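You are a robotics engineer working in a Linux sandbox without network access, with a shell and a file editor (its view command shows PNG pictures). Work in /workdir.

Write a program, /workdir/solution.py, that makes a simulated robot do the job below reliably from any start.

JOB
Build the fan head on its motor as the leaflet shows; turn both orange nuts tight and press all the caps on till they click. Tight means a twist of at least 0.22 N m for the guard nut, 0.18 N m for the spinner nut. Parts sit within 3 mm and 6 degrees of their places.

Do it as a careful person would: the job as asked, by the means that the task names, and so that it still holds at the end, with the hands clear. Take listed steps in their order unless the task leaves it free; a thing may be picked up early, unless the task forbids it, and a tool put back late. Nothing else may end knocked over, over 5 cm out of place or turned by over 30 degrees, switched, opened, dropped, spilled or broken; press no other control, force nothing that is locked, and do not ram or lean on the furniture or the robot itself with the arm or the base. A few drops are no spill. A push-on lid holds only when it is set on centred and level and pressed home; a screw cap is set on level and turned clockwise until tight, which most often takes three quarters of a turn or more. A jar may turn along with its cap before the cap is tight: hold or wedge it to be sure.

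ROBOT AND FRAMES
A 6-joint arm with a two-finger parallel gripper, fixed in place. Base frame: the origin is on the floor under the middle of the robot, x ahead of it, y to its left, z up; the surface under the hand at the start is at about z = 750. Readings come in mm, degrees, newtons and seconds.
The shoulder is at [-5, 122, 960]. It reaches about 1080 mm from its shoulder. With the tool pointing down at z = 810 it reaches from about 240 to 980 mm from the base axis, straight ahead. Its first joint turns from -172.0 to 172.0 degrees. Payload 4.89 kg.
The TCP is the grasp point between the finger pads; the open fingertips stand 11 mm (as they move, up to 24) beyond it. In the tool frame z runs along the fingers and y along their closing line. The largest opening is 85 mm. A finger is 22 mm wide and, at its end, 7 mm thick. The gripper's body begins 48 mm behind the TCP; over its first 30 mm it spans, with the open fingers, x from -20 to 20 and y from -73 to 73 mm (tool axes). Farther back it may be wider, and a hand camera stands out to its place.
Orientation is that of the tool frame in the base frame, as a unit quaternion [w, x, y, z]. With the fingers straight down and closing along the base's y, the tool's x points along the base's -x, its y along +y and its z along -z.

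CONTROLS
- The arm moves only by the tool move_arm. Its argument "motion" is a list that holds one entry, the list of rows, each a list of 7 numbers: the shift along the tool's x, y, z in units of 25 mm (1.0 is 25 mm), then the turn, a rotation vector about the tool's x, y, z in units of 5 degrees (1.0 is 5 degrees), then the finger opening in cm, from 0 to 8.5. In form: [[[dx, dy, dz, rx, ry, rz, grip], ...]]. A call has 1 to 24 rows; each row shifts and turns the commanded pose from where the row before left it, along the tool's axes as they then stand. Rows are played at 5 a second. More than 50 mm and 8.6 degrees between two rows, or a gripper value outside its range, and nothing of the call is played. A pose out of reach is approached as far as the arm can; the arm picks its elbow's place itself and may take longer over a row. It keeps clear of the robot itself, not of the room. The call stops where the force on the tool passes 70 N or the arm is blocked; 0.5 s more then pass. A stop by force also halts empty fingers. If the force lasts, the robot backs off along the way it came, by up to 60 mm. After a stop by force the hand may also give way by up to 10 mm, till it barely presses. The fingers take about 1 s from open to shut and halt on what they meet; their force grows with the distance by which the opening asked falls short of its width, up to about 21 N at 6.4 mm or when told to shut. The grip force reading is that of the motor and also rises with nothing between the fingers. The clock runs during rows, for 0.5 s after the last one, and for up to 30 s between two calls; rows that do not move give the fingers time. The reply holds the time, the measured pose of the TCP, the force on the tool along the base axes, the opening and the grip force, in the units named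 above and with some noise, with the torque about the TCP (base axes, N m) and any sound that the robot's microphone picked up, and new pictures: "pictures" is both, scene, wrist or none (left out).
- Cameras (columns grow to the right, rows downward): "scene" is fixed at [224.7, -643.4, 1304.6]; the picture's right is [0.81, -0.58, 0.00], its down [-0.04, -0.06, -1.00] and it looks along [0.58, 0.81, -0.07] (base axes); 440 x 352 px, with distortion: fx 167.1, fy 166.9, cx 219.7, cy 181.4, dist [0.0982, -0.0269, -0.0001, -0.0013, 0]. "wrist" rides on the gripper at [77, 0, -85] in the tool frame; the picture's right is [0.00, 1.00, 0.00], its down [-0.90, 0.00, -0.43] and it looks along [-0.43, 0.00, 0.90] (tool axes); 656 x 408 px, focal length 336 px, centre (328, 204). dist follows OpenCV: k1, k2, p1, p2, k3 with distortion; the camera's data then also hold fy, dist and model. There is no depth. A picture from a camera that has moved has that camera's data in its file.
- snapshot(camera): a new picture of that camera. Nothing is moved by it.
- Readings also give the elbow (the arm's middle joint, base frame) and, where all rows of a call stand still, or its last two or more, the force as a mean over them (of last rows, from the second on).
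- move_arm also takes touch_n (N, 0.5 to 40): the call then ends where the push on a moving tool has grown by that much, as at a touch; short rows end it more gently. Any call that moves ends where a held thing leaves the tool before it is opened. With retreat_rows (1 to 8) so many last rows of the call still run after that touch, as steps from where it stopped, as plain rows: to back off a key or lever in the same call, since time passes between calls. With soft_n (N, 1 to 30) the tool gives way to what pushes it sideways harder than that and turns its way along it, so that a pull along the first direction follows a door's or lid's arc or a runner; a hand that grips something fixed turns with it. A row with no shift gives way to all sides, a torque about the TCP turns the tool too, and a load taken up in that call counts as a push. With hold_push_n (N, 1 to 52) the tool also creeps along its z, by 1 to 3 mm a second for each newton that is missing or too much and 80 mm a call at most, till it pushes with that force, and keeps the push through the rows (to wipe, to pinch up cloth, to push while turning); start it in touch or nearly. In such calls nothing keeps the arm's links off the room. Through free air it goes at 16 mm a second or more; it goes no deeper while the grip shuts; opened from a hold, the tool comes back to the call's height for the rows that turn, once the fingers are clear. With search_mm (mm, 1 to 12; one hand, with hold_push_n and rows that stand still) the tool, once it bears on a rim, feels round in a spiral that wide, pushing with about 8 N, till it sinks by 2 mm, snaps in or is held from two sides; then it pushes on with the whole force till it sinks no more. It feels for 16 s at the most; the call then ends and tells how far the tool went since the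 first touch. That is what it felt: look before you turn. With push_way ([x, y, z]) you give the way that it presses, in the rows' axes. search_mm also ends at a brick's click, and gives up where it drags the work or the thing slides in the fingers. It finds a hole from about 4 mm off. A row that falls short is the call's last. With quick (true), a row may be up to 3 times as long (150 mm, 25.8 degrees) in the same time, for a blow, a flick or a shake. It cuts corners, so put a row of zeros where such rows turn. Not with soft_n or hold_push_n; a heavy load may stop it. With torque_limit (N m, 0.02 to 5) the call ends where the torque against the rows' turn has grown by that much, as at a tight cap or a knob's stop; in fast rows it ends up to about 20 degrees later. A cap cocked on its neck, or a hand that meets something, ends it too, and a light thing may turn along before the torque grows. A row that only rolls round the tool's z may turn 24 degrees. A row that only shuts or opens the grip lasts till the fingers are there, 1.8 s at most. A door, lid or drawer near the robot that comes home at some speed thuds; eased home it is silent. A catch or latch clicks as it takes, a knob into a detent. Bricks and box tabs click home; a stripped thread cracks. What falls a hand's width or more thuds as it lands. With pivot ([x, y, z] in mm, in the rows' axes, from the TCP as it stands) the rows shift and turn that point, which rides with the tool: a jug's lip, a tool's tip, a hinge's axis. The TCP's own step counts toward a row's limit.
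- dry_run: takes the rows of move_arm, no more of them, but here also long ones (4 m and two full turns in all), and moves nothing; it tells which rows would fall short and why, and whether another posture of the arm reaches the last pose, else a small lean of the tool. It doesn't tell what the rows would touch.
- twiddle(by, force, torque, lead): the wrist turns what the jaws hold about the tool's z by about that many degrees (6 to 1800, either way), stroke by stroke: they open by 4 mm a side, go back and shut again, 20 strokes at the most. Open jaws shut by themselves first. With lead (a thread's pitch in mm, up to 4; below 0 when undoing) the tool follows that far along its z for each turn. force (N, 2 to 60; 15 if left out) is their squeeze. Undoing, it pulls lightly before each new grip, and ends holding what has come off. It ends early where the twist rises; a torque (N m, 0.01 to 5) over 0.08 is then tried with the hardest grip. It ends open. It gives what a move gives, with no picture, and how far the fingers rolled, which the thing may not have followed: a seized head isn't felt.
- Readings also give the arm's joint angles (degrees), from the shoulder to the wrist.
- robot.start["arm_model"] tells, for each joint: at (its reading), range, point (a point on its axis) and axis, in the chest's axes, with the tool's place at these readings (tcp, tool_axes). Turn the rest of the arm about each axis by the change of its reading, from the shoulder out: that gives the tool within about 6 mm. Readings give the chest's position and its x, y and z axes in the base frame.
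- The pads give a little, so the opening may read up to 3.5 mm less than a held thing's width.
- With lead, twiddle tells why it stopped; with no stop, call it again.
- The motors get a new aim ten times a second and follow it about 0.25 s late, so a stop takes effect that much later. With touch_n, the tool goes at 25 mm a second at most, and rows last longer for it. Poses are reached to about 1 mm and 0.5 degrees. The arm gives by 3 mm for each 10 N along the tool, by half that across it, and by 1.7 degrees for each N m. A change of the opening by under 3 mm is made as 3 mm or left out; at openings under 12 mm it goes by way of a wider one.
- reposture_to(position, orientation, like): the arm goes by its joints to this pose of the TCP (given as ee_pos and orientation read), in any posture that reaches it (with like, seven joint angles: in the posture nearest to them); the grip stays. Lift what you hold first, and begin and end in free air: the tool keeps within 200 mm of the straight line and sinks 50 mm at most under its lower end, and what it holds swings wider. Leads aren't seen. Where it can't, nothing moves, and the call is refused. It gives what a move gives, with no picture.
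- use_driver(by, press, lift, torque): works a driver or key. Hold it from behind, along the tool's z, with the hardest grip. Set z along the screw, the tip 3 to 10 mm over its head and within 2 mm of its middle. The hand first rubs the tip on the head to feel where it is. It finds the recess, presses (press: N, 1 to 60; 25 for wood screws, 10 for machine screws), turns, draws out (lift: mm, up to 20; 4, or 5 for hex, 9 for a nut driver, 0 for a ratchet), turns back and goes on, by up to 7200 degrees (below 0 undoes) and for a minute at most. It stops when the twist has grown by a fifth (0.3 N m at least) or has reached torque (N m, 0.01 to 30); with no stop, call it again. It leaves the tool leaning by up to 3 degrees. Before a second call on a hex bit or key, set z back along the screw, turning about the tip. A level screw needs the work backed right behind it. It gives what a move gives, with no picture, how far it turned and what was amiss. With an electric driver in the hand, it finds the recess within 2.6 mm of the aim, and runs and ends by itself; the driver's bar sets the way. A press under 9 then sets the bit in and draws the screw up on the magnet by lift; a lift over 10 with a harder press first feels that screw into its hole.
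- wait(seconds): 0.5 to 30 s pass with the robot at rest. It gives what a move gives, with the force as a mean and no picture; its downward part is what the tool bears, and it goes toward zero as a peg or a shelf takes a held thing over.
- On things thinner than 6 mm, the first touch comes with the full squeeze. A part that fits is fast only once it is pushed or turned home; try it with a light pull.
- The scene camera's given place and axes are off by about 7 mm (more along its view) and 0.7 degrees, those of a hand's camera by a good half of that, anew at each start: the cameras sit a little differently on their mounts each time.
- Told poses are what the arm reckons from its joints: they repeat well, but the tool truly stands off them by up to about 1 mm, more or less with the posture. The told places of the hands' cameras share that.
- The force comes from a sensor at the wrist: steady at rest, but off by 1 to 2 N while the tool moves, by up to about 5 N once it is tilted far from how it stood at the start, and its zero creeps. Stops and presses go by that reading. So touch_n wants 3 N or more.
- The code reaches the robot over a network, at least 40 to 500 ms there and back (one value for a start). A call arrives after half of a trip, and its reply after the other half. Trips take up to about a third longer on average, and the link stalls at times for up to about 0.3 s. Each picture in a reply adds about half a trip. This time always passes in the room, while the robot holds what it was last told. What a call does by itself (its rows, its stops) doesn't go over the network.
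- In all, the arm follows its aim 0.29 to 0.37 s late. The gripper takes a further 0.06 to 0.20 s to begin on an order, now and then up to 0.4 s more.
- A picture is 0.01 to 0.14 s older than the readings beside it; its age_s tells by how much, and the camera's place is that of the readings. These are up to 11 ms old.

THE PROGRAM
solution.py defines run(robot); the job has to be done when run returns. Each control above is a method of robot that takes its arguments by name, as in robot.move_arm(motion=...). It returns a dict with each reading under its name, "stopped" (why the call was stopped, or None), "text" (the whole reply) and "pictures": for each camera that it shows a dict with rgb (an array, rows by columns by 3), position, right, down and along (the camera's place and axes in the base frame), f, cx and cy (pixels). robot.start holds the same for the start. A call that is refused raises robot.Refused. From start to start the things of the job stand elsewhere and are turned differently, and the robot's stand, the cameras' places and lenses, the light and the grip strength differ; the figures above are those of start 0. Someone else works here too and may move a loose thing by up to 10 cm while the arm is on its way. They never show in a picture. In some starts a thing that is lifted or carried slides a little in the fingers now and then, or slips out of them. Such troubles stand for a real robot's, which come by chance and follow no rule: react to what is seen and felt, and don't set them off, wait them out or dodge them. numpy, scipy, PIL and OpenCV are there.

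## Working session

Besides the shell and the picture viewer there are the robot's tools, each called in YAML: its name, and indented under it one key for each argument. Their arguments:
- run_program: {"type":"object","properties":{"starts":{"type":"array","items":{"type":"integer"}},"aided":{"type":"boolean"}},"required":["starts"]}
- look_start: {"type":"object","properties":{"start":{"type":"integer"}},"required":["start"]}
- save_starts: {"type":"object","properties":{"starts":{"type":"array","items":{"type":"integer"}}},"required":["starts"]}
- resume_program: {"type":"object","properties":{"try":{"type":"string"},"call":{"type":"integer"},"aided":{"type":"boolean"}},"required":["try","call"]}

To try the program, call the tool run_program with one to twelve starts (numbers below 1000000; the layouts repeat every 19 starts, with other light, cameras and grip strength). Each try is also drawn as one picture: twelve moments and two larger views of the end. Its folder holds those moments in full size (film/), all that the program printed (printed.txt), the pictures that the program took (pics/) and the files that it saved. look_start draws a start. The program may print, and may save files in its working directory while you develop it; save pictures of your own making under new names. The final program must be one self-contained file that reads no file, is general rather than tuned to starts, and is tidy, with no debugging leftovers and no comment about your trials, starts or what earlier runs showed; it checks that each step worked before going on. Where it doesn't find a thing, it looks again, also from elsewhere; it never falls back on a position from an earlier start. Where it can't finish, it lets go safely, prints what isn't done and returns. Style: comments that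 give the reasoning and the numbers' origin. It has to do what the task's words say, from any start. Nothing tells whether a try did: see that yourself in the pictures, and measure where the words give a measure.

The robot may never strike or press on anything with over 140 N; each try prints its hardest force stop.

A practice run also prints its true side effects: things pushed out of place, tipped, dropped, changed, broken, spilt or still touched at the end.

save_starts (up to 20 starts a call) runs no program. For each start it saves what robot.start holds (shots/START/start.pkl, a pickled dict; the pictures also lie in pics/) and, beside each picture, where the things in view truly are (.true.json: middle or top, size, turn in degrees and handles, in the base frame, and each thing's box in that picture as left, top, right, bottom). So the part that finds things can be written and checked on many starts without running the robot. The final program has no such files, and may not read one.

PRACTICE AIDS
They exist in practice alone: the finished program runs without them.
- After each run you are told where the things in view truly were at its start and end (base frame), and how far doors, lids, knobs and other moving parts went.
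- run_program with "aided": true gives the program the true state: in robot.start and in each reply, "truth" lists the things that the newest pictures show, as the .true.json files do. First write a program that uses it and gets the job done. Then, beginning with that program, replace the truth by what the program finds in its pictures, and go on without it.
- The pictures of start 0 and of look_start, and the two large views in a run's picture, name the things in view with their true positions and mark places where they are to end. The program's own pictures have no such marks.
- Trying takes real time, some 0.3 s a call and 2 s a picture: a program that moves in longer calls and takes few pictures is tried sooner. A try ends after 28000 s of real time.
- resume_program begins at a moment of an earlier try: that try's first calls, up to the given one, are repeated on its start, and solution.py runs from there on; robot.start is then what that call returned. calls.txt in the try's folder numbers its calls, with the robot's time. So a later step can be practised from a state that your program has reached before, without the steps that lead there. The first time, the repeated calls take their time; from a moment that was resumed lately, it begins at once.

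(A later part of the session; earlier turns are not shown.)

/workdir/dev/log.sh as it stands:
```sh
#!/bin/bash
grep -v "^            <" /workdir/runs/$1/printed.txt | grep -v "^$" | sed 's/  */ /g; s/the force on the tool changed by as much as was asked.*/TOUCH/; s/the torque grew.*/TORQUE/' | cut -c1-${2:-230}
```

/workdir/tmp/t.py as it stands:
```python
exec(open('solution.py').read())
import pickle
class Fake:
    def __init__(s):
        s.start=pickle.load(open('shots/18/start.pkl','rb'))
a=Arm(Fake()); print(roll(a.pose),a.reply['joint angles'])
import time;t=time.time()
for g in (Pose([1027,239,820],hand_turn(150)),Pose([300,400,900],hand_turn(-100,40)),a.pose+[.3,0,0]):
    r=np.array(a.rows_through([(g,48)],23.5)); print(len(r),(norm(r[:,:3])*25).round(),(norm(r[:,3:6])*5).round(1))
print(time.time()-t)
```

```bash
cd /workdir && dev/log.sh 021_start114 260 | awk '$1>=188 && $1<=245' | head -90; cat dev/show.py; cat dev/t.py
```

```text
 189 551 [ 8.4 -21.1 157.8] F [0.4, -0.3, 1.2] w 0.0 stopped in row 10: TOUCH
 189 551 press [659. 376. 894.3] => 891.83 
 190 554 follow_hub => ([ 5.8 -15.5 134. ] yaw -116 lean 0) <vane hub [ 0.3 0. 118. ] yaw 27.9 tilt 0.1 q 0.66 err [-0.6 0.5 -0.7] tilt 0 dyaw -1.1>
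 190 554 check_seat vane => <vane [ 6.2 -16.2 134.5] yaw -119.3 tilt 7.6 q 0.67 err [-1. 0.6 -1.6] tilt 8 dyaw -0.3>True
 190 554 INSTALL clamp disc 11 cpu 32
 190 554 choose => plan cost 11.6 held [ 6. 0. 19.9] w 64 ([394.4 88.1 20.8] yaw 0 lean 15) -> ([ 0.3 0.6 154.8] yaw 15 lean 15) 
 192 564 inspect <clamp disc [393.9 87.6 0. ] yaw 0.0 tilt 0.0 q 0.37 err [ 234.8 -102.8 -9.2] tilt 0> => <clamp disc [394.1 91.3 0. ] yaw 0.0 tilt 0.0 q 0.28 err [ 237.5 -100.3 -9.2] tilt 0> 
 192 564 choose => plan cost 11.5 held [ 3.2 0. 20.6] w 64 ([392.5 89.7 20.8] yaw 0 lean 15) -> ([ -1.1 -1.9 154.8] yaw 15 lean 15) 
 196 575 grasp plan cost 11.5 held [ 3.2 0. 20.6] w 64 ([392.5 89.7 20.8] yaw 0 lean 15) -> ([ -1.1 -1.9 154.8] yaw 15 lean 15) => False w 64.4
 196 575 choose => plan cost 15.3 held [ 3.2 0. 20.6] w 64 ([393. 89.3 20.8] yaw 15 lean 15) -> ([ -0.6 -2.1 154.8] yaw 30 lean 15) 
 198 583 inspect <clamp disc [394.1 91.3 0. ] yaw 0.0 tilt 0.0 q 0.28 err [ 237.5 -100.3 -9.2] tilt 0> => <clamp disc [392.5 93.6 0. ] yaw 0.0 tilt 0.0 q 0.26 err [238. -97.6 -9.2] tilt 0> 
 198 583 choose => plan cost 12.9 held [-2.4 -0. 22.1] w 64 ([388.5 86.6 20.8] yaw 15 lean 15) -> ([ -2.1 -7.7 154.8] yaw 30 lean 15) 
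 202 595 grasp plan cost 12.9 held [-2.4 -0. 22.1] w 64 ([388.5 86.6 20.8] yaw 15 lean 15) -> ([ -2.1 -7.7 154.8] yaw 30 lean 15) => False w 64.4
 202 595 choose => plan cost 16.7 held [ 0.9 0. 22.2] w 64 ([389.1 87.7 21.2] yaw 15 lean 20) -> ([ -1.8 -6.5 155.2] yaw 30 lean 20) 
 204 602 inspect <clamp disc [392.5 93.6 0. ] yaw 0.0 tilt 0.0 q 0.26 err [238. -97.6 -9.2] tilt 0> => <clamp disc [393.7 92.3 0. ] yaw 0.0 tilt 0.0 q 0.29 err [238. -99.4 -9.2] tilt 0> 
 204 602 choose => plan cost 16.7 held [-7.9 0. 19.6] w 64 ([393.9 93. 21.2] yaw -150 lean 20) -> ([ -0. 0.8 155.2] yaw -135 lean 20) 
 207 616 [393.6 93.3 25.1] F [-0.6, -0.3, -0.2] w 64.4 stopped in row 5: TOUCH
 208 617 [393.7 93.2 25.1] F [-0.4, -1.0, -0.4] w 64.4 stopped in row 2: TOUCH
 210 620 grasp plan cost 16.7 held [-7.9 0. 19.6] w 64 ([393.9 93. 21.2] yaw -150 lean 20) -> ([ -0. 0.8 155.2] yaw -135 lean 20) => False w 64.4
 210 620 choose => plan cost 17.9 held [ 3.5 -0. 21.2] w 64 ([391.8 88.9 21.2] yaw 15 lean 20) -> ([ -1. -3.8 155.2] yaw 30 lean 20) 
 212 632 inspect <clamp disc [393.7 92.3 0. ] yaw 0.0 tilt 0.0 q 0.29 err [238. -99.4 -9.2] tilt 0> => <clamp disc [392.4 92.5 -0. ] yaw 0.0 tilt 0.0 q 0.29 err [237.2 -98.3 -9.2] tilt 0> 
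 212 632 choose => plan cost 16.6 held [ 0.9 0. 22.2] w 64 ([389.1 86.6 21.2] yaw 15 lean 20) -> ([ -1.8 -6.5 155.2] yaw 30 lean 20) 
 214 641 [388.9 85.5 22.4] F [-0.1, 0.1, -0.2] w 64.4 stopped in row 6: TOUCH
 215 642 [388.8 86.1 22.4] F [-0.4, 0.5, -0.8] w 64.4 stopped in row 1: TOUCH
 218 648 grasp plan cost 16.6 held [ 0.9 0. 22.2] w 64 ([389.1 86.6 21.2] yaw 15 lean 20) -> ([ -1.8 -6.5 155.2] yaw 30 lean 20) => False w 64.0
 218 648 choose => plan cost 19.1 held [-2.4 -0. 22.1] w 64 ([388.5 85.5 20.8] yaw 15 lean 15) -> ([ -2.1 -7.7 154.8] yaw 30 lean 15) 
 220 658 inspect <clamp disc [392.4 92.5 -0. ] yaw 0.0 tilt 0.0 q 0.29 err [237.2 -98.3 -9.2] tilt 0> => <clamp disc [394.3 91.5 0. ] yaw 0.0 tilt 0.0 q 0.28 err [ 237.9 -100.4 -9.2] tilt 0> 
 220 658 choose => plan cost 18.1 held [ 3.2 0. 20.6] w 64 ([392.8 89.9 20.8] yaw 0 lean 15) -> ([ -1.1 -1.9 154.8] yaw 15 lean 15) 
 223 669 [392.6 90. 21.8] F [-0.7, 0.5, -0.1] w 64.0 stopped in row 6: TOUCH
 226 676 grasp plan cost 18.1 held [ 3.2 0. 20.6] w 64 ([392.8 89.9 20.8] yaw 0 lean 15) -> ([ -1.1 -1.9 154.8] yaw 15 lean 15) => False w 64.4
 226 676 choose => plan cost 18.3 held [-0.9 0. 22.2] w 64 ([388.5 88.1 21.2] yaw 165 lean 20) -> ([ -5.9 -3.4 155.2] yaw 165 lean 20) 
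 228 687 inspect <clamp disc [394.3 91.5 0. ] yaw 0.0 tilt 0.0 q 0.28 err [ 237.9 -100.4 -9.2] tilt 0> => None 
 232 699 survey 0 => None 
 232 699 choose => plan cost 3.8 held [ 3.2 0. 20.6] w 64 ([157. -7.3 29.8] yaw 90 lean 15) -> ([ 1.9 -1.1 154.8] yaw 105 lean 15) 
 234 718 inspect <clamp disc [155.4 -5.8 9. ] yaw 0.0 tilt 0.0 q 0.41 err [ 1. 1.8 -0.2] tilt 0> => <clamp disc [155. -9. 9.] yaw 0.0 tilt 0.0 q 0.68 err [-1.6 -0.1 -0.2] tilt 0> 
 234 718 choose => plan cost 3.2 held [-2.8 0. 21. ] w 64 ([161.4 -8.9 29.2] yaw 135 lean 10) -> ([ 6.2 1.7 154.2] yaw 150 lean 10) 
 238 731 grasp plan cost 3.2 held [-2.7 0. 21. ] w 64 ([161.4 -8.9 29.2] yaw 135 lean 10) -> ([ 6.2 1.7 154.2] yaw 149 lean 10) => True w 52.1
 239 737 check_hold => None moved [0.2 0.1 0.4] turned [-0.3 -0. 0. ] err [-0.9 0. -1.3] tilt 0
 241 742 lower 16 => True [ -0.4 -0.7 136. ] goal [ -0. 0. 134.]
 243 746 check_seat clamp disc => <clamp disc [ -0.4 -0.7 135. ] yaw 14.5 tilt 0.3 q 0.70 err [-1.6 0.5 -1.2] tilt 0>True
 243 746 INSTALL spinner nut 12 cpu 77
 243 746 choose => plan cost 0.0 held [ 0. 0. 25.8] w 41.6 ([156.3 -82.2 25.8] yaw 135 lean 0) -> ([ 0. 0. 171.8] yaw 150 lean 0) 
 245 752 inspect <spinner nut [156.3 -82.2 -0. ] yaw 0.0 tilt 0.0 q 0.59 err [-0.8 -0.4 -0.7] tilt 0> => <spinner nut [155.9 -81.8 0. ] yaw 0.0 tilt 0.0 q 0.76 err [-0.8 0.2 -0.7] tilt 0> 
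 245 752 choose => plan cost 0.0 held [ 0. 0. 25.8] w 41.6 ([155.9 -81.8 25.8] yaw 135 lean 0) -> ([ 0. 0. 171.8] yaw 150 lean 0) 
exec(open('/workdir/dev/t.py').read())
ims=[]; cols=int(sys.argv[1]); sc=float(sys.argv[2])
for a in sys.argv[3:]:
    if '_' in a: r=Run(a); continue
    im=cv2.imread(r.pics[int(a)]); im=(255*(im/255.)**.75).astype(np.uint8); cv2.putText(im,r.name+' '+a,(4,18),0,.6,(0,255,255),2); ims.append(im)
sheet(ims,cols,scale=sc)
import sys,glob,pickle,os,time,json
for f in sorted(glob.glob('/workdir/src/*.py')): exec(compile(open(f).read(),f,'exec'))
np.set_printoptions(suppress=True,precision=2,linewidth=170)
class R0:
    def __init__(s,d): s.start=d
def P6(x): return Pose().nudged(np.array(x,float))
NOM=Pose([77,0,-85],np.array([[0,-np.cos(.445),-np.sin(.445)],[1,0,0],[0,-np.sin(.445),np.cos(.445)]]))
M0=NOM@P6([.5,3.5,.4,.44,-.1,-.08])
def load(f,mount=NOM):
    f=glob.glob(f)[0]; d=pickle.load(open(f,'rb')); d.setdefault('stopped',None); fill(d); v=View(Arm(R0(d)),mount); v.reply=d; v.name=f.split('/')[-2][-7:]+'/'+f.split('/')[-1][:-4]; v.truth=d.get('truth',[]); return v
def bgr(v,gamma=1): return (255*(v.reply['pictures']['wrist']['rgb'][:,:,::-1]/255.)**gamma).astype(np.uint8).copy()
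def sheet(ims,cols,out='/workdir/tmp/m.png',scale=1):
    ims=[cv2.resize(i,None,fx=scale,fy=scale,interpolation=cv2.INTER_AREA) for i in ims]
    while len(ims)%cols: ims.append(ims[0]*0)
    cv2.imwrite(out,np.vstack([np.hstack(ims[i:i+cols]) for i in range(0,len(ims),cols)]))

if os.path.exists('/workdir/tmp/m.png'): os.remove('/workdir/tmp/m.png')
def fill(d):
    if 'orientation' in d: return
    w=d['pictures']['wrist']; h=Pose(w['position'],turn(turn_of(np.array([w['right'],w['down'],w['along']]).T)))@CAMH
    q=Rotation.from_matrix(h.R).as_quat(); d.update(ee_pos=h.p,orientation=[q[3],*q[:3]],opening=85.)
CAMH=NOM.inverse()
def draw(v,items,gamma=.7,s=1,crop=None):
    im=bgr(v,gamma); o=np.zeros(2)
    if crop:
        c=v.project(items[0][1].p if len(crop)<3 else items[0][1](crop[2])); o=np.clip((c-np.array(crop[:2])/2).round(),0,[656-crop[0],408-crop[1]]).astype(int); im=im[o[1]:o[1]+crop[1],o[0]:o[0]+crop[0]]
    im=cv2.resize(im,None,fx=s,fy=s,interpolation=cv2.INTER_CUBIC)
    for sh,p in items:
        e=Edges(sh,v,v.camera.inverse()@p,4)
        if not len(e.points): continue
        m,st=e.nearest(1)
        for q,mm,ss in zip(e.pixels,m,st):
            cv2.circle(im,tuple(int(t) for t in (((q-o+.5)*s-.5)*8).round()),6,(0,255,0) if abs(mm)<.9 and ss>.45 else (0,0,255),-1,cv2.LINE_AA,3)
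    cv2.putText(im,v.name,(2,10),0,.35,(0,255,255)); return im
KINDS={k.name:k for k in PARTS+[MOTOR]}
def up_(p): return Pose(p[0],np.array(p[1]))
def ut(t): return Thing(KINDS[t[0]],up_(t[1]),t[2])
class Run:
    def __init__(s,name):
        s.dir=glob.glob(f'/workdir/runs/{name}')[0]; s.name=s.dir.split('/')[-1]; s.log=pickle.load(open(s.dir+'/log.pk','rb')); s.mount=up_(s.log['mount']); s.tray=up_(s.log['tray'])
        key=lambda j:(*np.round(j['position'],1),*np.round(j['along'],4),j.get('age_s'))
        F={key(json.load(open(f))):f[:-4]+'png' for f in glob.glob(s.dir+'/pics/*_wrist.json')}
        s.pics={n:F[key(d['pictures']['wrist'])] for n,d in s.log['calls'].items() if 'pictures' in d and key(d['pictures']['wrist']) in F}
    def reply(s,n):
        d=dict(s.log['calls'][n])
        if 'pictures' in d: d['pictures']={'wrist':dict(d['pictures']['wrist'],rgb=cv2.imread(s.pics[n])[:,:,::-1])}
        return d
    def view(s,n):
        d=s.reply(n); v=View(Arm(R0(d)),s.mount); v.reply=d; v.name=f'{s.name}/{n}'; v.truth=d.get('truth',[]); return v
    def state(s,n):
        st=s.log['states'][max(k for k in s.log['states'] if k<=n)]; return [ut(t) for t in st['loose']],[ut(t) for t in st['built']]
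```

```bash
cd /workdir && dev/log.sh 021_start117 260 | awk '$1>=125 && $1<=186' | grep -v TOUCH | head -70; grep -n "SLIP\|held thing\|fallen" runs/021_start117/printed.txt | cut -c1-300; python dev/show.py 2 1 021_start117 188 189 195 196
```

```text
 126 378 lower 11 => True [ 5.4 16.4 139.7] goal [ 5.3 15.4 134. ]
 129 384 press [647.9 506.3 895.4] => 892.43 
 130 388 follow_hub => ([ 5.3 16. 134. ] yaw 26 lean 0) <vane hub [ -0.1 0.4 118. ] yaw 26.3 tilt 0.5 q 0.67 err [-0.1 -0.1 0.4] tilt 4 dyaw 0.3>
 130 388 check_seat vane => <vane [ 5.4 16.2 133.8] yaw 23.6 tilt 11.2 q 0.68 err [-0.8 -0.1 -0.2] tilt 12 dyaw 0.6>True
 130 388 INSTALL vane 7 cpu 29
 130 388 choose => plan cost 6.4 held [-0.5 -0. 20.5] w 21 ([-141.5 -193.5 47.1] yaw 46 lean 1) -> ([-10. 7.8 154.1] yaw 98 lean 10) 
 132 394 inspect <vane [-141.4 -193.2 26.6] yaw 45.7 tilt 10.5 q 0.74 err [0.7 0.7 1. ] tilt 28 dyaw 0.7> => <vane [-143.9 -191.1 30.3] yaw 45.1 tilt 28.1 q 0.74 err [-0.4 0.7 -1.3] tilt 28 dyaw 0.1> 
 132 394 choose => plan cost 6.1 held [-0.5 -0. 20.5] w 21 ([-150.1 -187.7 49.6] yaw 52 lean 21) -> ([-10. 7.8 154.1] yaw 98 lean 10) 
 136 404 grasp plan cost 6.1 held [-0.7 -0. 21. ] w 21 ([-150.3 -187.7 50. ] yaw 52 lean 21) -> ([-10. 7.7 154.5] yaw 99 lean 10) => True w 9.2
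 138 412 check_hold => None moved [-0.5 -0.1 -0.1] turned [0.1 0.1 0. ] err [-0.8 0.8 -0.9] tilt 3 dyaw 1.1
 138 412 follow_hub => ([-13.1 10.8 134. ] yaw 97 lean 0) <vane hub [ -0.1 0.6 118. ] yaw 25.2 tilt 0.5 q 0.67 err [0. 0. 0.4] tilt 4 dyaw -0.8>
 141 417 lower 11 => False [-13. 10.5 143.4] goal [-13.1 10.8 134. ]
 144 422 lower 11 => False [-12.8 11.3 144.7] goal [-13.1 10.8 134. ]
 145 432 [ -8.4 9.5 159.7] F [0.6, 1.2, 0.1] w 9.2 the tool went since the first touch: [1.4, -1.4, -3.6] / stopped in row 3: it sank and bears again, or is held from two sides; the commanded pose is now the measured o
 145 432 search => True [-10.9 11.4 140.9]
 148 439 press [632.9 514.2 895.4] => 892.63 
 149 443 follow_hub => ([-10.3 13.6 134. ] yaw 84 lean 0) <vane hub [ 0. 0.7 118. ] yaw 12.0 tilt 0.5 q 0.67 err [0.2 1. 0.4] tilt 4 dyaw 0.0>
 149 443 check_seat vane => <vane [-10.6 13.8 133.8] yaw 88.0 tilt 11.4 q 0.67 err [-0. -0.4 -0.3] tilt 12 dyaw 0.0>True
 149 443 INSTALL vane 8 cpu 31
 149 443 choose => plan cost 6.9 held [-0.5 0. 20.5] w 21 ([ -71.1 -193.3 47.1] yaw 46 lean 1) -> ([ 12. -2.5 154.1] yaw -60 lean 10) 
 151 449 inspect <vane [ -71.1 -193.1 26.6] yaw 45.9 tilt 10.8 q 0.74 err [1.5 0.3 0.8] tilt 28 dyaw 0.9> => <vane [ -73.7 -191.7 31.7] yaw 45.3 tilt 28.5 q 0.76 err [-0. -0.2 -0.2] tilt 28 dyaw 0.3> 
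 151 449 choose => plan cost 6.0 held [-0.4 0. 19.5] w 21 ([ -79.6 -186.4 49.5] yaw 52 lean 25) -> ([ 14. -3.1 153.4] yaw -60 lean 5) 
 155 458 grasp plan cost 6.0 held [-0. 0. 18.8] w 21 ([ -79.5 -186.3 48.8] yaw 52 lean 25) -> ([ 14.3 -3.1 152.8] yaw -60 lean 5) => True w 9.2
 157 468 check_hold => None moved [-0.4 -0.1 0.3] turned [0.4 0.2 0.8] err [ 0.8 0.4 -1. ] tilt 2 dyaw 0.6
 157 468 follow_hub => ([ 16.1 -3.3 134. ] yaw -59 lean 0) <vane hub [ 0.1 0.8 118. ] yaw 12.9 tilt 0.5 q 0.67 err [0.3 1. 0.4] tilt 4 dyaw 0.9>
 159 472 lower 11 => True [ 16. -3.2 139.9] goal [ 16.1 -3.3 134. ]
 162 478 press [641.6 484.7 895.4] => 892.63 
 163 482 follow_hub => ([ 16.1 -2.5 134. ] yaw -55 lean 0) <vane hub [ -0.1 0.4 118. ] yaw 17.0 tilt 0.5 q 0.67 err [-0.1 -0.1 0.4] tilt 2 dyaw 1.0>
 163 482 check_seat vane => <vane [ 16.8 -2.6 134.1] yaw -52.1 tilt 9.4 q 0.66 err [-0.5 0.3 -0.9] tilt 9 dyaw -0.1>True
 163 482 INSTALL vane 9 cpu 32
 163 482 choose => plan cost 7.9 held [-0.5 -0. 20.5] w 21 ([ -2.2 -193.5 46.3] yaw 44 lean 1) -> ([-11.3 -5. 154.1] yaw 161 lean 10) 
 165 488 inspect <vane [ -2.2 -193.2 25.8] yaw 44.2 tilt 10.5 q 0.71 err [1.2 1.1 0.2] tilt 28 dyaw -0.8> => <vane [ -3.7 -191.3 30. ] yaw 45.5 tilt 27.9 q 0.76 err [-0. 1. -1.6] tilt 28 dyaw 0.5> 
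 165 488 choose => plan cost 6.5 held [-0.5 -0. 20.5] w 21 ([ -9.7 -187.9 49.3] yaw 52 lean 21) -> ([-11.3 -5. 154.1] yaw 161 lean 10) 
 169 498 grasp plan cost 6.5 held [-0.7 -0. 20.4] w 21 ([ -9.7 -188.3 49.3] yaw 53 lean 21) -> ([-11. -4.9 153.9] yaw 161 lean 10) => True w 9.2
 171 508 check_hold => None moved [-0.2 -0.1 0.2] turned [0.6 0.4 0.5] err [-1.5 0.7 -1. ] tilt 1 dyaw 0.1
 171 508 follow_hub => ([-15.1 -6.1 134. ] yaw 160 lean 0) <vane hub [ -0.1 0.8 118. ] yaw 16.2 tilt 0.5 q 0.67 err [0.2 0.2 0.4] tilt 2 dyaw 0.2>
 174 513 lower 11 => False [-15.2 -5.9 144. ] goal [-15.1 -6.1 134. ]
 176 516 lower 11 => True [-14.6 -6.7 140.8] goal [-15.1 -6.1 134. ]
 179 522 press [617.6 504. 895.4] => 892.43 
 180 526 follow_hub => ([-15.4 -5.1 134. ] yaw 156 lean 0) <vane hub [ 0. 0.8 118. ] yaw 12.0 tilt 0.5 q 0.67 err [0.2 0.1 0.4] tilt 1 dyaw 1.0>
 180 526 check_seat vane => <vane [-16.2 -5.4 134.5] yaw 152.3 tilt 7.9 q 0.69 err [-0.3 0.1 -0.6] tilt 8 dyaw 0.3>True
 180 526 INSTALL vane 10 cpu 33
 180 526 choose => plan cost 24.0 held [-0.6 0. 21.5] w 16 ([ 160.5 -209.8 36.9] yaw 44 lean 18) -> ([ 0.5 -9.6 154.6] yaw -132 lean 15) 
 182 532 inspect <vane [ 166.9 -207.3 16.6] yaw 41.5 tilt 19.8 q 0.72 err [-0.5 -0. -0.1] tilt 19 dyaw 0.5> => <vane [ 166.9 -205.6 15.6] yaw 41.3 tilt 20.0 q 0.81 err [ 0.7 1.1 -1.4] tilt 19 dyaw 0.3> 
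 182 532 choose => plan cost 27.4 held [-4.3 0. 22.5] w 16 ([ 160.2 -211.6 36.6] yaw 44 lean 18) -> ([ 0.3 -5.7 154.6] yaw -132 lean 15) 
77: 112    336        [206.5 -91.1 101. ] F [-0.9, -1.1, 1.0] w 0.0 stopped in row 10: the held thing left the tool; the commanded pose is now the measured one
78: 112    336   !! put_on the arm was stopped in row 10: the held thing left the tool; the commanded pose is now the measured one
80: 116    346   look_for_fallen => None true [([171.0, -175.0, 7.0], 19)] <vane [ 166.9 -207.3   16.6] yaw 41.5 tilt 19.8 q 0.72 err [-0.5 -0.  -0.1] tilt 19 dyaw 0.5>
```

View /workdir/tmp/m.png

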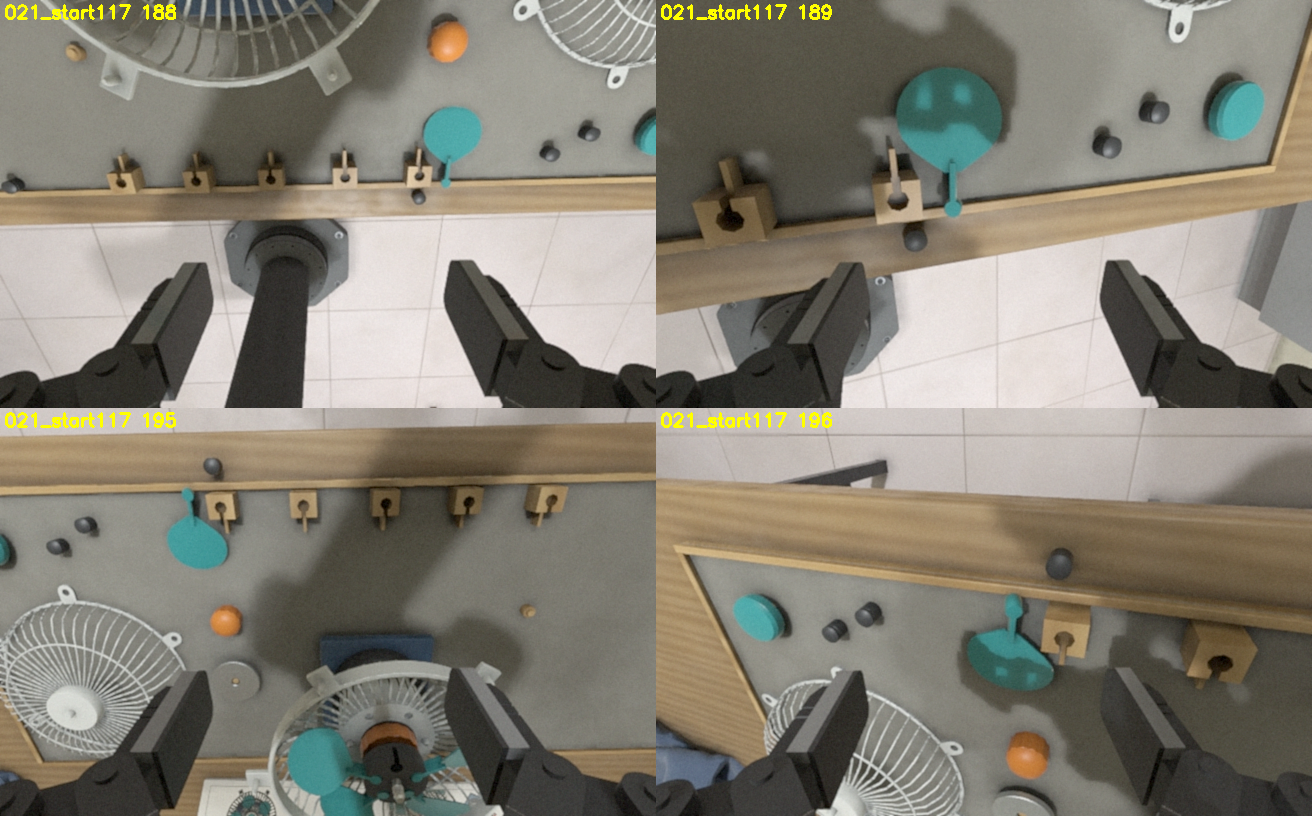

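```bash
cd /workdir && dev/log.sh 021_start103 250 | awk '$1>=398 && $1<=505' | grep -v "TOUCH\|choose" | head -80
```

```text
 400 1213 [ 57.7 -97.8 170.6] F [-4.1, -2.2, 23.2] w 0.0 heard: snap
 400 1213 press [744.8 322.5 905.3] => 904.63 
 401 1216 check_seat rim cap => <rim cap [ 55.8 -95.1 133. ] yaw -150.3 tilt 0.8 q 0.62 err [-0.4 1.5 -0.7] tilt 0>True
 401 1216 INSTALL rim cap 19 cpu 130
 403 1225 inspect <rim cap [ 250.8 -224. -8. ] yaw 0.0 tilt 0.0 q 0.73 err [-0.4 1.3 -0.7] tilt 0> => <rim cap [ 250.8 -224. -8. ] yaw 0.0 tilt 0.0 q 0.72 err [-0.4 1.3 -0.7] tilt 0> 
 406 1233 grasp plan cost 5.2 held [-7.5 0. 28.7] w 25.6 ([ 250.9 -231.6 20.7] yaw 45 lean 0) -> ([ -59.8 -101.9 162.7] yaw 15 lean 0) => True w 13.6
 407 1238 [215. -80.3 182.8] F [0.3, -0.6, -0.1] w 0.0 stopped in row 21: the held thing left the tool; the commanded pose is now the measured one
 407 1238 !! put_on the arm was stopped in row 21: the held thing left the tool; the commanded pose is now the measured one
 411 1249 follow_fan => None <motor [0. 0. 0.] yaw -45.2 tilt 0.0 q 0.60>
 411 1249 look_for_fallen => None true [([215.0, -99.0, 8.0], 180)] <rim cap [214.8 -98.1 0. ] yaw 0.0 tilt 0.0 q 0.60 err [ 0.5 0.6 -0.7] tilt 180>
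 413 1258 inspect <rim cap [214.8 -98.1 0. ] yaw 0.0 tilt 0.0 q 0.60 err [ 0.5 0.6 -0.7] tilt 180> => <rim cap [214.6 -98.8 0. ] yaw 0.0 tilt 0.0 q 0.61 err [-0.1 0.3 -0.7] tilt 180> 
 416 1266 grasp plan cost 4.3 held [-5.9 0. 28.4] w 25.6 ([211.6 -93.6 28.4] yaw -105 lean 0) -> ([ -59. -100.5 162.4] yaw 15 lean 0) => True w 13.6
 417 1270 [211.5 -94.2 148.8] F [0.3, -0.7, 0.6] w 0.0 stopped in row 19: the held thing left the tool; the commanded pose is now the measured one
 417 1270 !! put_on the arm was stopped in row 19: the held thing left the tool; the commanded pose is now the measured one
 421 1281 follow_fan => None <motor [0. 0. 0.] yaw -45.2 tilt 0.0 q 0.60>
 421 1281 look_for_fallen => None true [([217.0, -90.0, 8.0], 180)] <rim cap [215.8 -88.4 0. ] yaw 0.0 tilt 0.0 q 0.67 err [ 0.1 1.7 -0.7] tilt 180>
 423 1289 inspect <rim cap [215.8 -88.4 0. ] yaw 0.0 tilt 0.0 q 0.67 err [ 0.1 1.7 -0.7] tilt 180> => <rim cap [215.7 -89.7 0. ] yaw 0.0 tilt 0.0 q 0.65 err [-0.9 0.9 -0.7] tilt 180> 
 426 1297 grasp plan cost 4.2 held [-6.4 0. 28.2] w 25.6 ([211.2 -85.2 28.2] yaw -90 lean 0) -> ([ -59.2 -100.8 162.2] yaw 15 lean 0) => True w 13.3
 428 1306 check_hold => None moved [ 0.8 -0. 0.4] turned [-0. 1.5 0. ] err [ 0.7 1.5 -1. ] tilt 179
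 431 1311 lower 8 => False [-55.8 -95.4 141.9] goal [-56. -95.3 134. ]
 432 1328 [ -56. -100.9 170. ] F [0.8, 0.9, 3.4] w 13.3 the tool went since the first touch: [1.9, -2.2, -0.1]
 432 1328 search => False [-52.7 -95.4 141.5]
 433 1330 check_hold => None moved [ 0. -0. 0.1] turned [-0. 1.3 0. ] err [ 0.8 1.7 -0.8] tilt 178
 436 1334 lower 8 => False [-56.1 -95.4 141.5] goal [-56. -95.3 134. ]
 437 1348 [ -65.8 -104.6 161.4] F [0.4, -0.1, 1.4] w 13.3 the tool went since the first touch: [-6.4, 2.4, -8.5] / stopped in row 3: it sank and bears again, or is held from two sides; the commanded pose is now the measured o
 437 1348 search => False [-62.5 -98.9 132.9]
 438 1350 check_hold => None moved [-0. -0. 0.] turned [-0. 0.4 -0. ] err [ 0.6 1.6 -1. ] tilt 177
 441 1355 lower 8 => False [-55.7 -95. 141.7] goal [-56. -95.3 134. ]
 442 1372 [-67.5 -99.6 165.5] F [1.2, -1.8, 3.6] w 12.7 the tool went since the first touch: [-4.8, 6.7, -4.3]
 442 1372 search => False [-64. -93.4 137. ]
 443 1374 check_hold => None moved [-0.4 0. 0. ] turned [-0. 0.5 -0. ] err [ 0.6 1.4 -1.1] tilt 176
 446 1378 lower 8 => False [-56. -95.4 141.1] goal [-56. -95.3 134. ]
 447 1389 [ -65.6 -107. 161. ] F [-0.2, -1.1, 1.0] w 12.7 the tool went since the first touch: [-7.1, 0.6, -8.6] / stopped in row 3: it sank and bears again, or is held from two sides; the commanded pose is now the measured o
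 447 1389 search => False [ -61.8 -100.2 132.5]
 451 1402 lower 12 => True [215.4 -80.8 0.1] goal [215. -80. -0.1]
 453 1405 put_down => None <rim cap [215. -80. -0.1] yaw 90.0 tilt 0.0 q 0.00 err [ 0.5 2.2 -0.8] tilt 180>
 455 1412 inspect <rim cap [215. -80. -0.1] yaw 90.0 tilt 0.0 q 0.00 err [ 0.5 2.2 -0.8] tilt 180> => <rim cap [215.6 -80.7 0. ] yaw 0.0 tilt 0.0 q 0.59 err [ 0.4 1.3 -0.7] tilt 180> 
 458 1419 grasp plan cost 3.8 held [-5.9 0. 28.5] w 25.6 ([211.7 -84.9 28.6] yaw 0 lean 1) -> ([ -58.7 -100.3 162.6] yaw 15 lean 1) => True w 12.7
 460 1426 check_hold => None moved [ 0.3 -0. -0. ] turned [-0. 2.3 -0. ] err [ 0.1 0.8 -0.4] tilt 179
 463 1431 lower 8 => False [-55.6 -95.7 141.8] goal [-56. -95.3 134. ]
 464 1446 [ -57.7 -109. 161.2] F [-0.6, -0.9, 1.4] w 12.7 the tool went since the first touch: [-4.6, -6.1, -8.6] / stopped in row 3: it sank and bears again, or is held from two sides; the commanded pose is now the measured o
 464 1446 search => False [ -54.6 -103.6 132.8]
 465 1448 check_hold => None moved [-0.1 -0. 0.1] turned [-0. 0. 0.] err [ 0.8 1.7 -0.9] tilt 177
 468 1452 lower 8 => False [-56.6 -95.6 141.6] goal [-56. -95.3 134. ]
 469 1466 [ -61.6 -107.9 161.4] F [-0.3, -0.9, 2.2] w 12.7 the tool went since the first touch: [-5.7, -3.0, -8.6] / stopped in row 3: it sank and bears again, or is held from two sides; the commanded pose is now the measured o
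 469 1466 search => False [ -58.6 -102.4 132.8]
 470 1467 check_hold => None moved [-0.1 -0. 0.1] turned [-0. -0.2 -0. ] err [ 0.8 1.8 -0.7] tilt 177
 473 1472 lower 8 => False [-56.5 -95.8 141.4] goal [-56. -95.3 134. ]
 474 1485 [ -59.6 -108.7 161.4] F [-0.3, -0.6, 1.5] w 12.7 the tool went since the first touch: [-4.9, -5.3, -8.6] / stopped in row 3: it sank and bears again, or is held from two sides; the commanded pose is now the measured o
 474 1485 search => False [ -56.5 -103. 132.7]
 475 1486 check_hold => None moved [ 0.1 0. -0. ] turned [-0. 1.1 0. ] err [ 0.4 1.7 -1.1] tilt 178
 478 1491 lower 8 => False [-56.1 -95.1 141.5] goal [-56. -95.3 134. ]
 479 1504 [ -64.5 -106. 161.3] F [-0.1, 0.0, 1.8] w 12.7 the tool went since the first touch: [-6.8, 0.3, -8.5] / stopped in row 3: it sank and bears again, or is held from two sides; the commanded pose is now the measured o
 479 1504 search => True [-61.3 -99.9 132.8]
 480 1505 [ -64.5 -106. 161.3] F [0.2, -0.3, 1.4] w 21.7 heard: thud
 482 1512 press [666.5 401.6 905.3] => 899.33 
 484 1518 check_seat rim cap => <rim cap [-56.1 -95.6 133.7] yaw 14.7 tilt 0.2 q 0.15 err [ -30.8 -105.5 0.1] tilt 0>False
 487 1526 follow_fan => None <motor [0. 0. 0.] yaw -45.2 tilt 0.0 q 0.60>
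 487 1526 look_for_fallen => None true [([-74.0, -120.0, 8.0], 87)] <rim cap [ -75.4 -125.2 7. ] yaw 45.0 tilt 90.0 q 0.65 err [ 0.8 2. -0.7] tilt 87>
 490 1538 follow_fan => None <motor [0. 0. 0.] yaw -45.2 tilt 0.0 q 0.60>
 490 1538 look_for_fallen 0 => None true [([-74.0, -120.0, 8.0], 87)] <rim cap [-81.5 -1.5 170.2] yaw -135.0 tilt 90.0 q 0.50 err [ 14. -26.8 29.5] tilt 0>
 494 1550 which_way_round <rim cap [-78.9 -2.2 166. ] yaw 54.6 tilt 98.7 q 0.53 err [ 15.4 -29.1 24.2] tilt 0> => <rim cap [-76.5 -15.8 163.9] yaw 54.6 tilt 81.3 q 0.53 err [ 15.4 -29.1 24.2] tilt 0> 
 494 1550 inspect <rim cap [-81.5 -1.5 170.2] yaw -135.0 tilt 90.0 q 0.50 err [ 14. -26.8 29.5] tilt 0> => <rim cap [-76.5 -15.8 163.9] yaw 54.6 tilt 81.3 q 0.53 err [ 15.4 -29.1 24.2] tilt 0> 
 498 1560 survey 0 => None 
 502 1576 which_way_round <rim cap [ -74.9 -112.9 7. ] yaw -135.0 tilt 90.0 q 0.57 err [-0.3 0.8 -0.7] tilt 87> => <rim cap [ -74.9 -112.9 7. ] yaw -135.0 tilt 90.0 q 0.57 err [-0.3 0.8 -0.7] tilt 87> 
 502 1576 inspect <rim cap [ -75.7 -118.8 -0. ] yaw 0.0 tilt 0.0 q 0.49 err [ 0. 2. -0.7] tilt 87> => <rim cap [ -74.9 -112.9 7. ] yaw -135.0 tilt 90.0 q 0.57 err [-0.3 0.8 -0.7] tilt 87> 
```

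```bash
cd /workdir && dev/log.sh 021_start105 250 | awk '$1>=350 && $1<=415' | grep -v "TOUCH" | head -60
```

```text
 350 1025 [ 58.2 -99.7 170.3] F [-4.2, -3.2, 24.5] w 0.0 heard: snap
 350 1025 press [640. 426. 906.] => 905.03 
 351 1028 check_seat rim cap => <rim cap [ 55.7 -96.7 133.2] yaw 30.7 tilt 0.5 q 0.49 err [-0.2 -1. 0.2] tilt 0>True
 351 1028 INSTALL rim cap 19 cpu 66
 351 1028 choose => plan cost 13.7 held [-0.9 0. 27.5] w 25.6 ([-337.3 -216. 23.5] yaw -141 lean 55) -> ([ -59.7 -113.2 156. ] yaw 31 lean 35) 
 355 1045 which_way_round <rim cap [-345.3 -192.7 7. ] yaw -135.0 tilt 90.0 q 0.44 err [-1.9 -3.2 0. ] tilt 0> => <rim cap [-345.3 -192.7 7. ] yaw -135.0 tilt 90.0 q 0.44 err [-1.9 -3.2 0. ] tilt 0> 
 355 1045 inspect <rim cap [-334.7 -194.1 7. ] yaw -135.0 tilt 90.0 q 0.39 err [ 4.3 -11.3 0. ] tilt 0> => <rim cap [-345.3 -192.7 7. ] yaw -135.0 tilt 90.0 q 0.44 err [-1.9 -3.2 0. ] tilt 0> 
 355 1045 choose => plan cost 10.2 held [-0.4 0. 25.7] w 25.6 ([-345.9 -210.5 25.4] yaw -136 lean 45) -> ([ -60.2 -115.1 151.9] yaw 31 lean 45) 
 359 1056 grasp plan cost 10.2 held [-0.3 0. 25.9] w 25.6 ([-345.9 -210.8 25.5] yaw -137 lean 45) -> ([ -60.3 -115.1 152.1] yaw 31 lean 45) => True w 13.6
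 361 1066 check_hold => None moved [ 3.1 -0. 2.4] turned [ 0. 3.1 -0. ] err [ 1. 0.1 -0.3] tilt 90
 364 1070 lower 8 => False [-55.3 -97.3 141.1] goal [-55.6 -97.2 134. ]
 365 1084 [ -55.4 -109.9 161.3] F [4.0, 1.6, 2.1] w 13.6 the tool went since the first touch: [7.5, 0.8, -0.4] / stopped in row 3: it sank and bears again, or is held from two sides; the commanded pose is now the measured o
 365 1084 search => False [-50.4 -91.5 140.2]
 366 1085 check_hold => None moved [ 0.1 -0. 0.2] turned [ 0. 2.9 -0. ] err [-79.3 76.6 20.4] tilt 0
 369 1090 lower 8 => False [-55.9 -97.5 140.7] goal [-55.6 -97.2 134. ]
 370 1102 [ -57.1 -110.2 161.1] F [3.3, 1.8, 2.2] w 13.6 the tool went since the first touch: [7.8, 1.7, 0.3] / stopped in row 3: it sank and bears again, or is held from two sides; the commanded pose is now the measured o
 370 1102 search => False [-52. -90.7 140.7]
 371 1103 check_hold => None moved [-1.4 -0. 0.5] turned [ 0. -7. -0.] err [-78.5 76.8 21.1] tilt 0
 374 1108 lower 8 => False [-55.7 -97.4 141.2] goal [-55.6 -97.2 134. ]
 375 1124 [ -58. -107.2 163.4] F [3.7, 1.5, 1.3] w 13.6 the tool went since the first touch: [7.9, 4.3, 0.3] / stopped in row 3: it sank and bears again, or is held from two sides; the commanded pose is now the measured o
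 375 1124 search => False [-53.3 -89.1 141.2]
 376 1125 check_hold => None moved [ 0.1 -0. 1. ] turned [ 0. -5.9 -0. ] err [ 1.7 0.5 -1. ] tilt 89
 379 1130 lower 8 => False [-55.5 -96.7 140.7] goal [-55.6 -97.2 134. ]
 380 1141 [ -55.6 -107.5 164.4] F [3.8, 0.9, 1.5] w 13.6 the tool went since the first touch: [7.5, 1.2, -0.9] / stopped in row 3: it sank and bears again, or is held from two sides; the commanded pose is now the measured o
 380 1141 search => False [-51.2 -90.9 139.8]
 384 1153 lower 12 => True [-354.8 -170.4 1.2] goal [-355. -170. -0.1]
 386 1156 put_down => None <rim cap [-355. -170. -0.1] yaw 60.0 tilt 0.0 q 0.00 err [ 3.3 2.6 -0.1] tilt 88>
 386 1156 choose => plan cost 4.3 held [-6. 0. 28.5] w 25.6 ([-355. -176. 28.4] yaw 45 lean 0) -> ([ -58.5 -102.5 162.5] yaw 16 lean 0) 
 390 1170 which_way_round <rim cap [-356.5 -166.5 7. ] yaw -135.0 tilt 90.0 q 0.50 err [ 0.4 0.5 -0. ] tilt 88> => <rim cap [-356.5 -166.5 7. ] yaw -135.0 tilt 90.0 q 0.50 err [ 0.4 0.5 -0. ] tilt 88> 
 390 1170 inspect <rim cap [-355. -170. -0.1] yaw 60.0 tilt 0.0 q 0.00 err [ 3.3 2.6 -0.1] tilt 88> => <rim cap [-356.5 -166.5 7. ] yaw -135.0 tilt 90.0 q 0.50 err [ 0.4 0.5 -0. ] tilt 88> 
 390 1170 choose => None 
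 390 1170 choose => None 
 390 1170 choose => plan cost 0.8 held [-9. 0. 19.] w 25.6 ([-355.4 -175.5 26. ] yaw 52 lean 0) -> ([-341.8 -170.9 25.7] yaw -19 lean 0) 
 394 1180 grasp plan cost 0.8 held [-9.3 0. 19.4] w 25.6 ([-355.5 -175.8 26.4] yaw 52 lean 0) -> ([-342.1 -170.9 26.1] yaw -19 lean 0) => True w 13.6
 397 1188 lower 12 => True [-333.6 -166.3 11.2] goal [-333.7 -167. 6.7]
 399 1191 put_down => None <rim cap [-333.7 -167. 6.7] yaw 153.6 tilt 90.0 q 0.00 err [-0. 0. -0.3] tilt 87>
 399 1191 choose => plan cost 7.9 held [-0.9 0. 27.5] w 25.6 ([-353.5 -176.4 23.2] yaw 161 lean 55) -> ([ -59.7 -113.2 156. ] yaw 31 lean 35) 
 403 1208 which_way_round <rim cap [-344.2 -174. 7. ] yaw 0.0 tilt 90.0 q 0.48 err [ 1. -1.1 0. ] tilt 87> => <rim cap [-332.7 -166. 7. ] yaw 0.0 tilt 90.0 q 0.48 err [ 1. -1.1 0. ] tilt 87> 
 403 1208 inspect <rim cap [-333.7 -167. 6.7] yaw 153.6 tilt 90.0 q 0.00 err [-0. 0. -0.3] tilt 87> => <rim cap [-332.7 -166. 7. ] yaw 0.0 tilt 90.0 q 0.48 err [ 1. -1.1 0. ] tilt 87> 
 403 1208 choose => plan cost 7.4 held [-0.9 0. 27.5] w 25.6 ([-350.8 -178.5 23.5] yaw 170 lean 55) -> ([ -59.7 -113.2 156. ] yaw 31 lean 35) 
 407 1219 grasp plan cost 7.4 held [-0.8 0. 28.1] w 25.6 ([-351.3 -178.9 23.7] yaw 170 lean 55) -> ([ -59.7 -113.4 156.6] yaw 31 lean 35) => True w 13.6
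 409 1229 check_hold => None moved [-0.7 0. 0.4] turned [-0. 0.4 0. ] err [ 1.1 0.7 -0.6] tilt 2
 411 1232 lower 8 => True [-55.1 -96.9 138.2] goal [-55.6 -97.2 134. ]
 414 1241 press [560.4 503.8 906. ] => 905.53 
 415 1244 check_seat rim cap => <rim cap [-56. -96.3 133.4] yaw 30.7 tilt 0.2 q 0.61 err [-0.3 -0.2 0.4] tilt 0>True
 415 1244 INSTALL hub cap 20 cpu 70
 415 1244 choose => plan cost 0.2 held [ 0. 0. 23.] w 50 ([ 363. -165.2 29. ] yaw 0 lean 0) -> ([ -1. -1. 205.] yaw 31 lean 0) 
```

```bash
cd /workdir && dev/log.sh 021_start110 250 | awk '($1>=288 && $1<=303)||($1>=323&&$1<=334)' | grep -v "choose" | head -40; echo; dev/log.sh 021_start115 250 | awk '($1>=259 && $1<=273)||($1>=306&&$1<=316)' | grep -v "choose" | head -40;  python dev/show.py 2 1 021_start103 412 413 021_start105 352 353 354 355
```

```text
 290 823 [ 58.4 99.3 170.6] F [-1.4, -1.1, 23.1] w 0.0 heard: snap
 290 823 press [705. 419.4 906. ] => 905.33 
 291 826 check_seat rim cap => <rim cap [ 56.5 95.1 133. ] yaw -0.4 tilt 0.3 q 0.72 err [-0.1 -0.4 0. ] tilt 0>True
 291 826 INSTALL rim cap 15 cpu 50
 293 837 inspect <rim cap [ 315.2 -193.7 0. ] yaw 0.0 tilt 0.0 q 0.73 err [-0. -0.5 0. ] tilt 0> => <rim cap [ 315.6 -193.6 0. ] yaw 0.0 tilt 0.0 q 0.70 err [ 0.3 -0.7 0. ] tilt 0> 
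 297 846 grasp plan cost 4.0 held [ 6. 0. 28.5] w 25.6 ([ 317.1 -187.8 28.5] yaw 30 lean 0) -> ([-57.5 100.8 162.5] yaw 75 lean 0) => False w 26.1
 299 858 inspect <rim cap [-247.4 -180.3 -0. ] yaw 0.0 tilt 0.0 q 0.55 err [1.3 0.5 0. ] tilt 0> => <rim cap [-247.7 -181.3 -0. ] yaw 0.0 tilt 0.0 q 0.46 err [ 0.4 -0.1 0. ] tilt 0> 
 302 865 grasp plan cost 4.0 held [ 6.1 0. 28.1] w 25.6 ([-252.2 -177. 28.1] yaw 90 lean 0) -> ([-57.8 101. 162.1] yaw 75 lean 0) => True w 13.7
 323 928 [116.2 -2. 170.1] F [-2.3, -4.6, 25.5] w 0.0 heard: snap
 323 928 press [675.5 312.1 906. ] => 904.83 
 324 932 check_seat rim cap => <rim cap [112. -1.1 133.1] yaw 44.6 tilt 0.6 q 0.50 err [ 0. -0.6 0.1] tilt 0>True
 324 932 INSTALL rim cap 17 cpu 66
 326 944 inspect <rim cap [ 315.6 -193.6 0. ] yaw 0.0 tilt 0.0 q 0.70 err [-33.7 -57.7 0. ] tilt 0> => None 
 330 956 survey 0 => None 
 332 966 inspect <rim cap [ 299.5 -128.5 -0. ] yaw 0.0 tilt 0.0 q 0.79 err [ 1.1 -0.4 0. ] tilt 0> => <rim cap [ 298.8 -128.8 -0. ] yaw 0.0 tilt 0.0 q 0.62 err [ 0.3 -0.1 0. ] tilt 0> 

 261 770 check_seat front guard => <front guard [ 0.6 -0. 129.8] yaw 74.5 tilt 0.1 q 0.51 err [ 0.7 -0.3 -1.4] tilt 0 dyaw -0.5>True
 261 770 INSTALL rim cap 14 cpu 41
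 263 782 inspect <rim cap [ 300.5 -161.9 -0. ] yaw 0.0 tilt 0.0 q 0.74 err [ 0.4 -0.1 1.3] tilt 0> => <rim cap [ 301. -162.3 -0. ] yaw 0.0 tilt 0.0 q 0.63 err [ 0.4 -0.7 1.3] tilt 0> 
 267 792 grasp plan cost 4.2 held [ 6. 0. 28.5] w 25.6 ([ 303.9 -157.1 28.5] yaw 15 lean 0) -> ([ 59.5 101. 162.5] yaw 15 lean 0) => False w 25.9
 269 804 inspect <rim cap [-356.6 -188.3 -0. ] yaw 0.0 tilt 0.0 q 0.61 err [2.4 0.3 1.3] tilt 0> => <rim cap [-357.8 -189.6 -0. ] yaw 0.0 tilt 0.0 q 0.51 err [0.6 0.3 1.3] tilt 0> 
 272 812 grasp plan cost 4.1 held [ 6. 0. 28.6] w 25.6 ([-359.4 -183.7 28.6] yaw 60 lean 0) -> ([ 59.5 101.1 162.6] yaw 14 lean 0) => True w 13.1
 306 924 [116.3 -0.2 170.3] F [-1.8, -2.7, 23.5] w 0.0 heard: snap
 306 924 press [676.6 383.4 907.3] => 906.33 
 307 927 check_seat rim cap => <rim cap [111.9 -0.2 133.1] yaw 89.6 tilt 0.4 q 0.54 err [ 1.2 -0.2 1.4] tilt 0>True
 307 927 INSTALL rim cap 17 cpu 61
 309 937 inspect <rim cap [ 301. -162.3 -0. ] yaw 0.0 tilt 0.0 q 0.63 err [-82.6 -47.7 1.3] tilt 0> => None 
 313 949 survey 0 => None 
 315 960 inspect <rim cap [326.9 -69.5 -0. ] yaw 0.0 tilt 0.0 q 0.78 err [ 1.6 -0.6 1.3] tilt 0> => <rim cap [326.8 -69.8 -0. ] yaw 0.0 tilt 0.0 q 0.58 err [ 1.2 -0.8 1.3] tilt 0> 
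```

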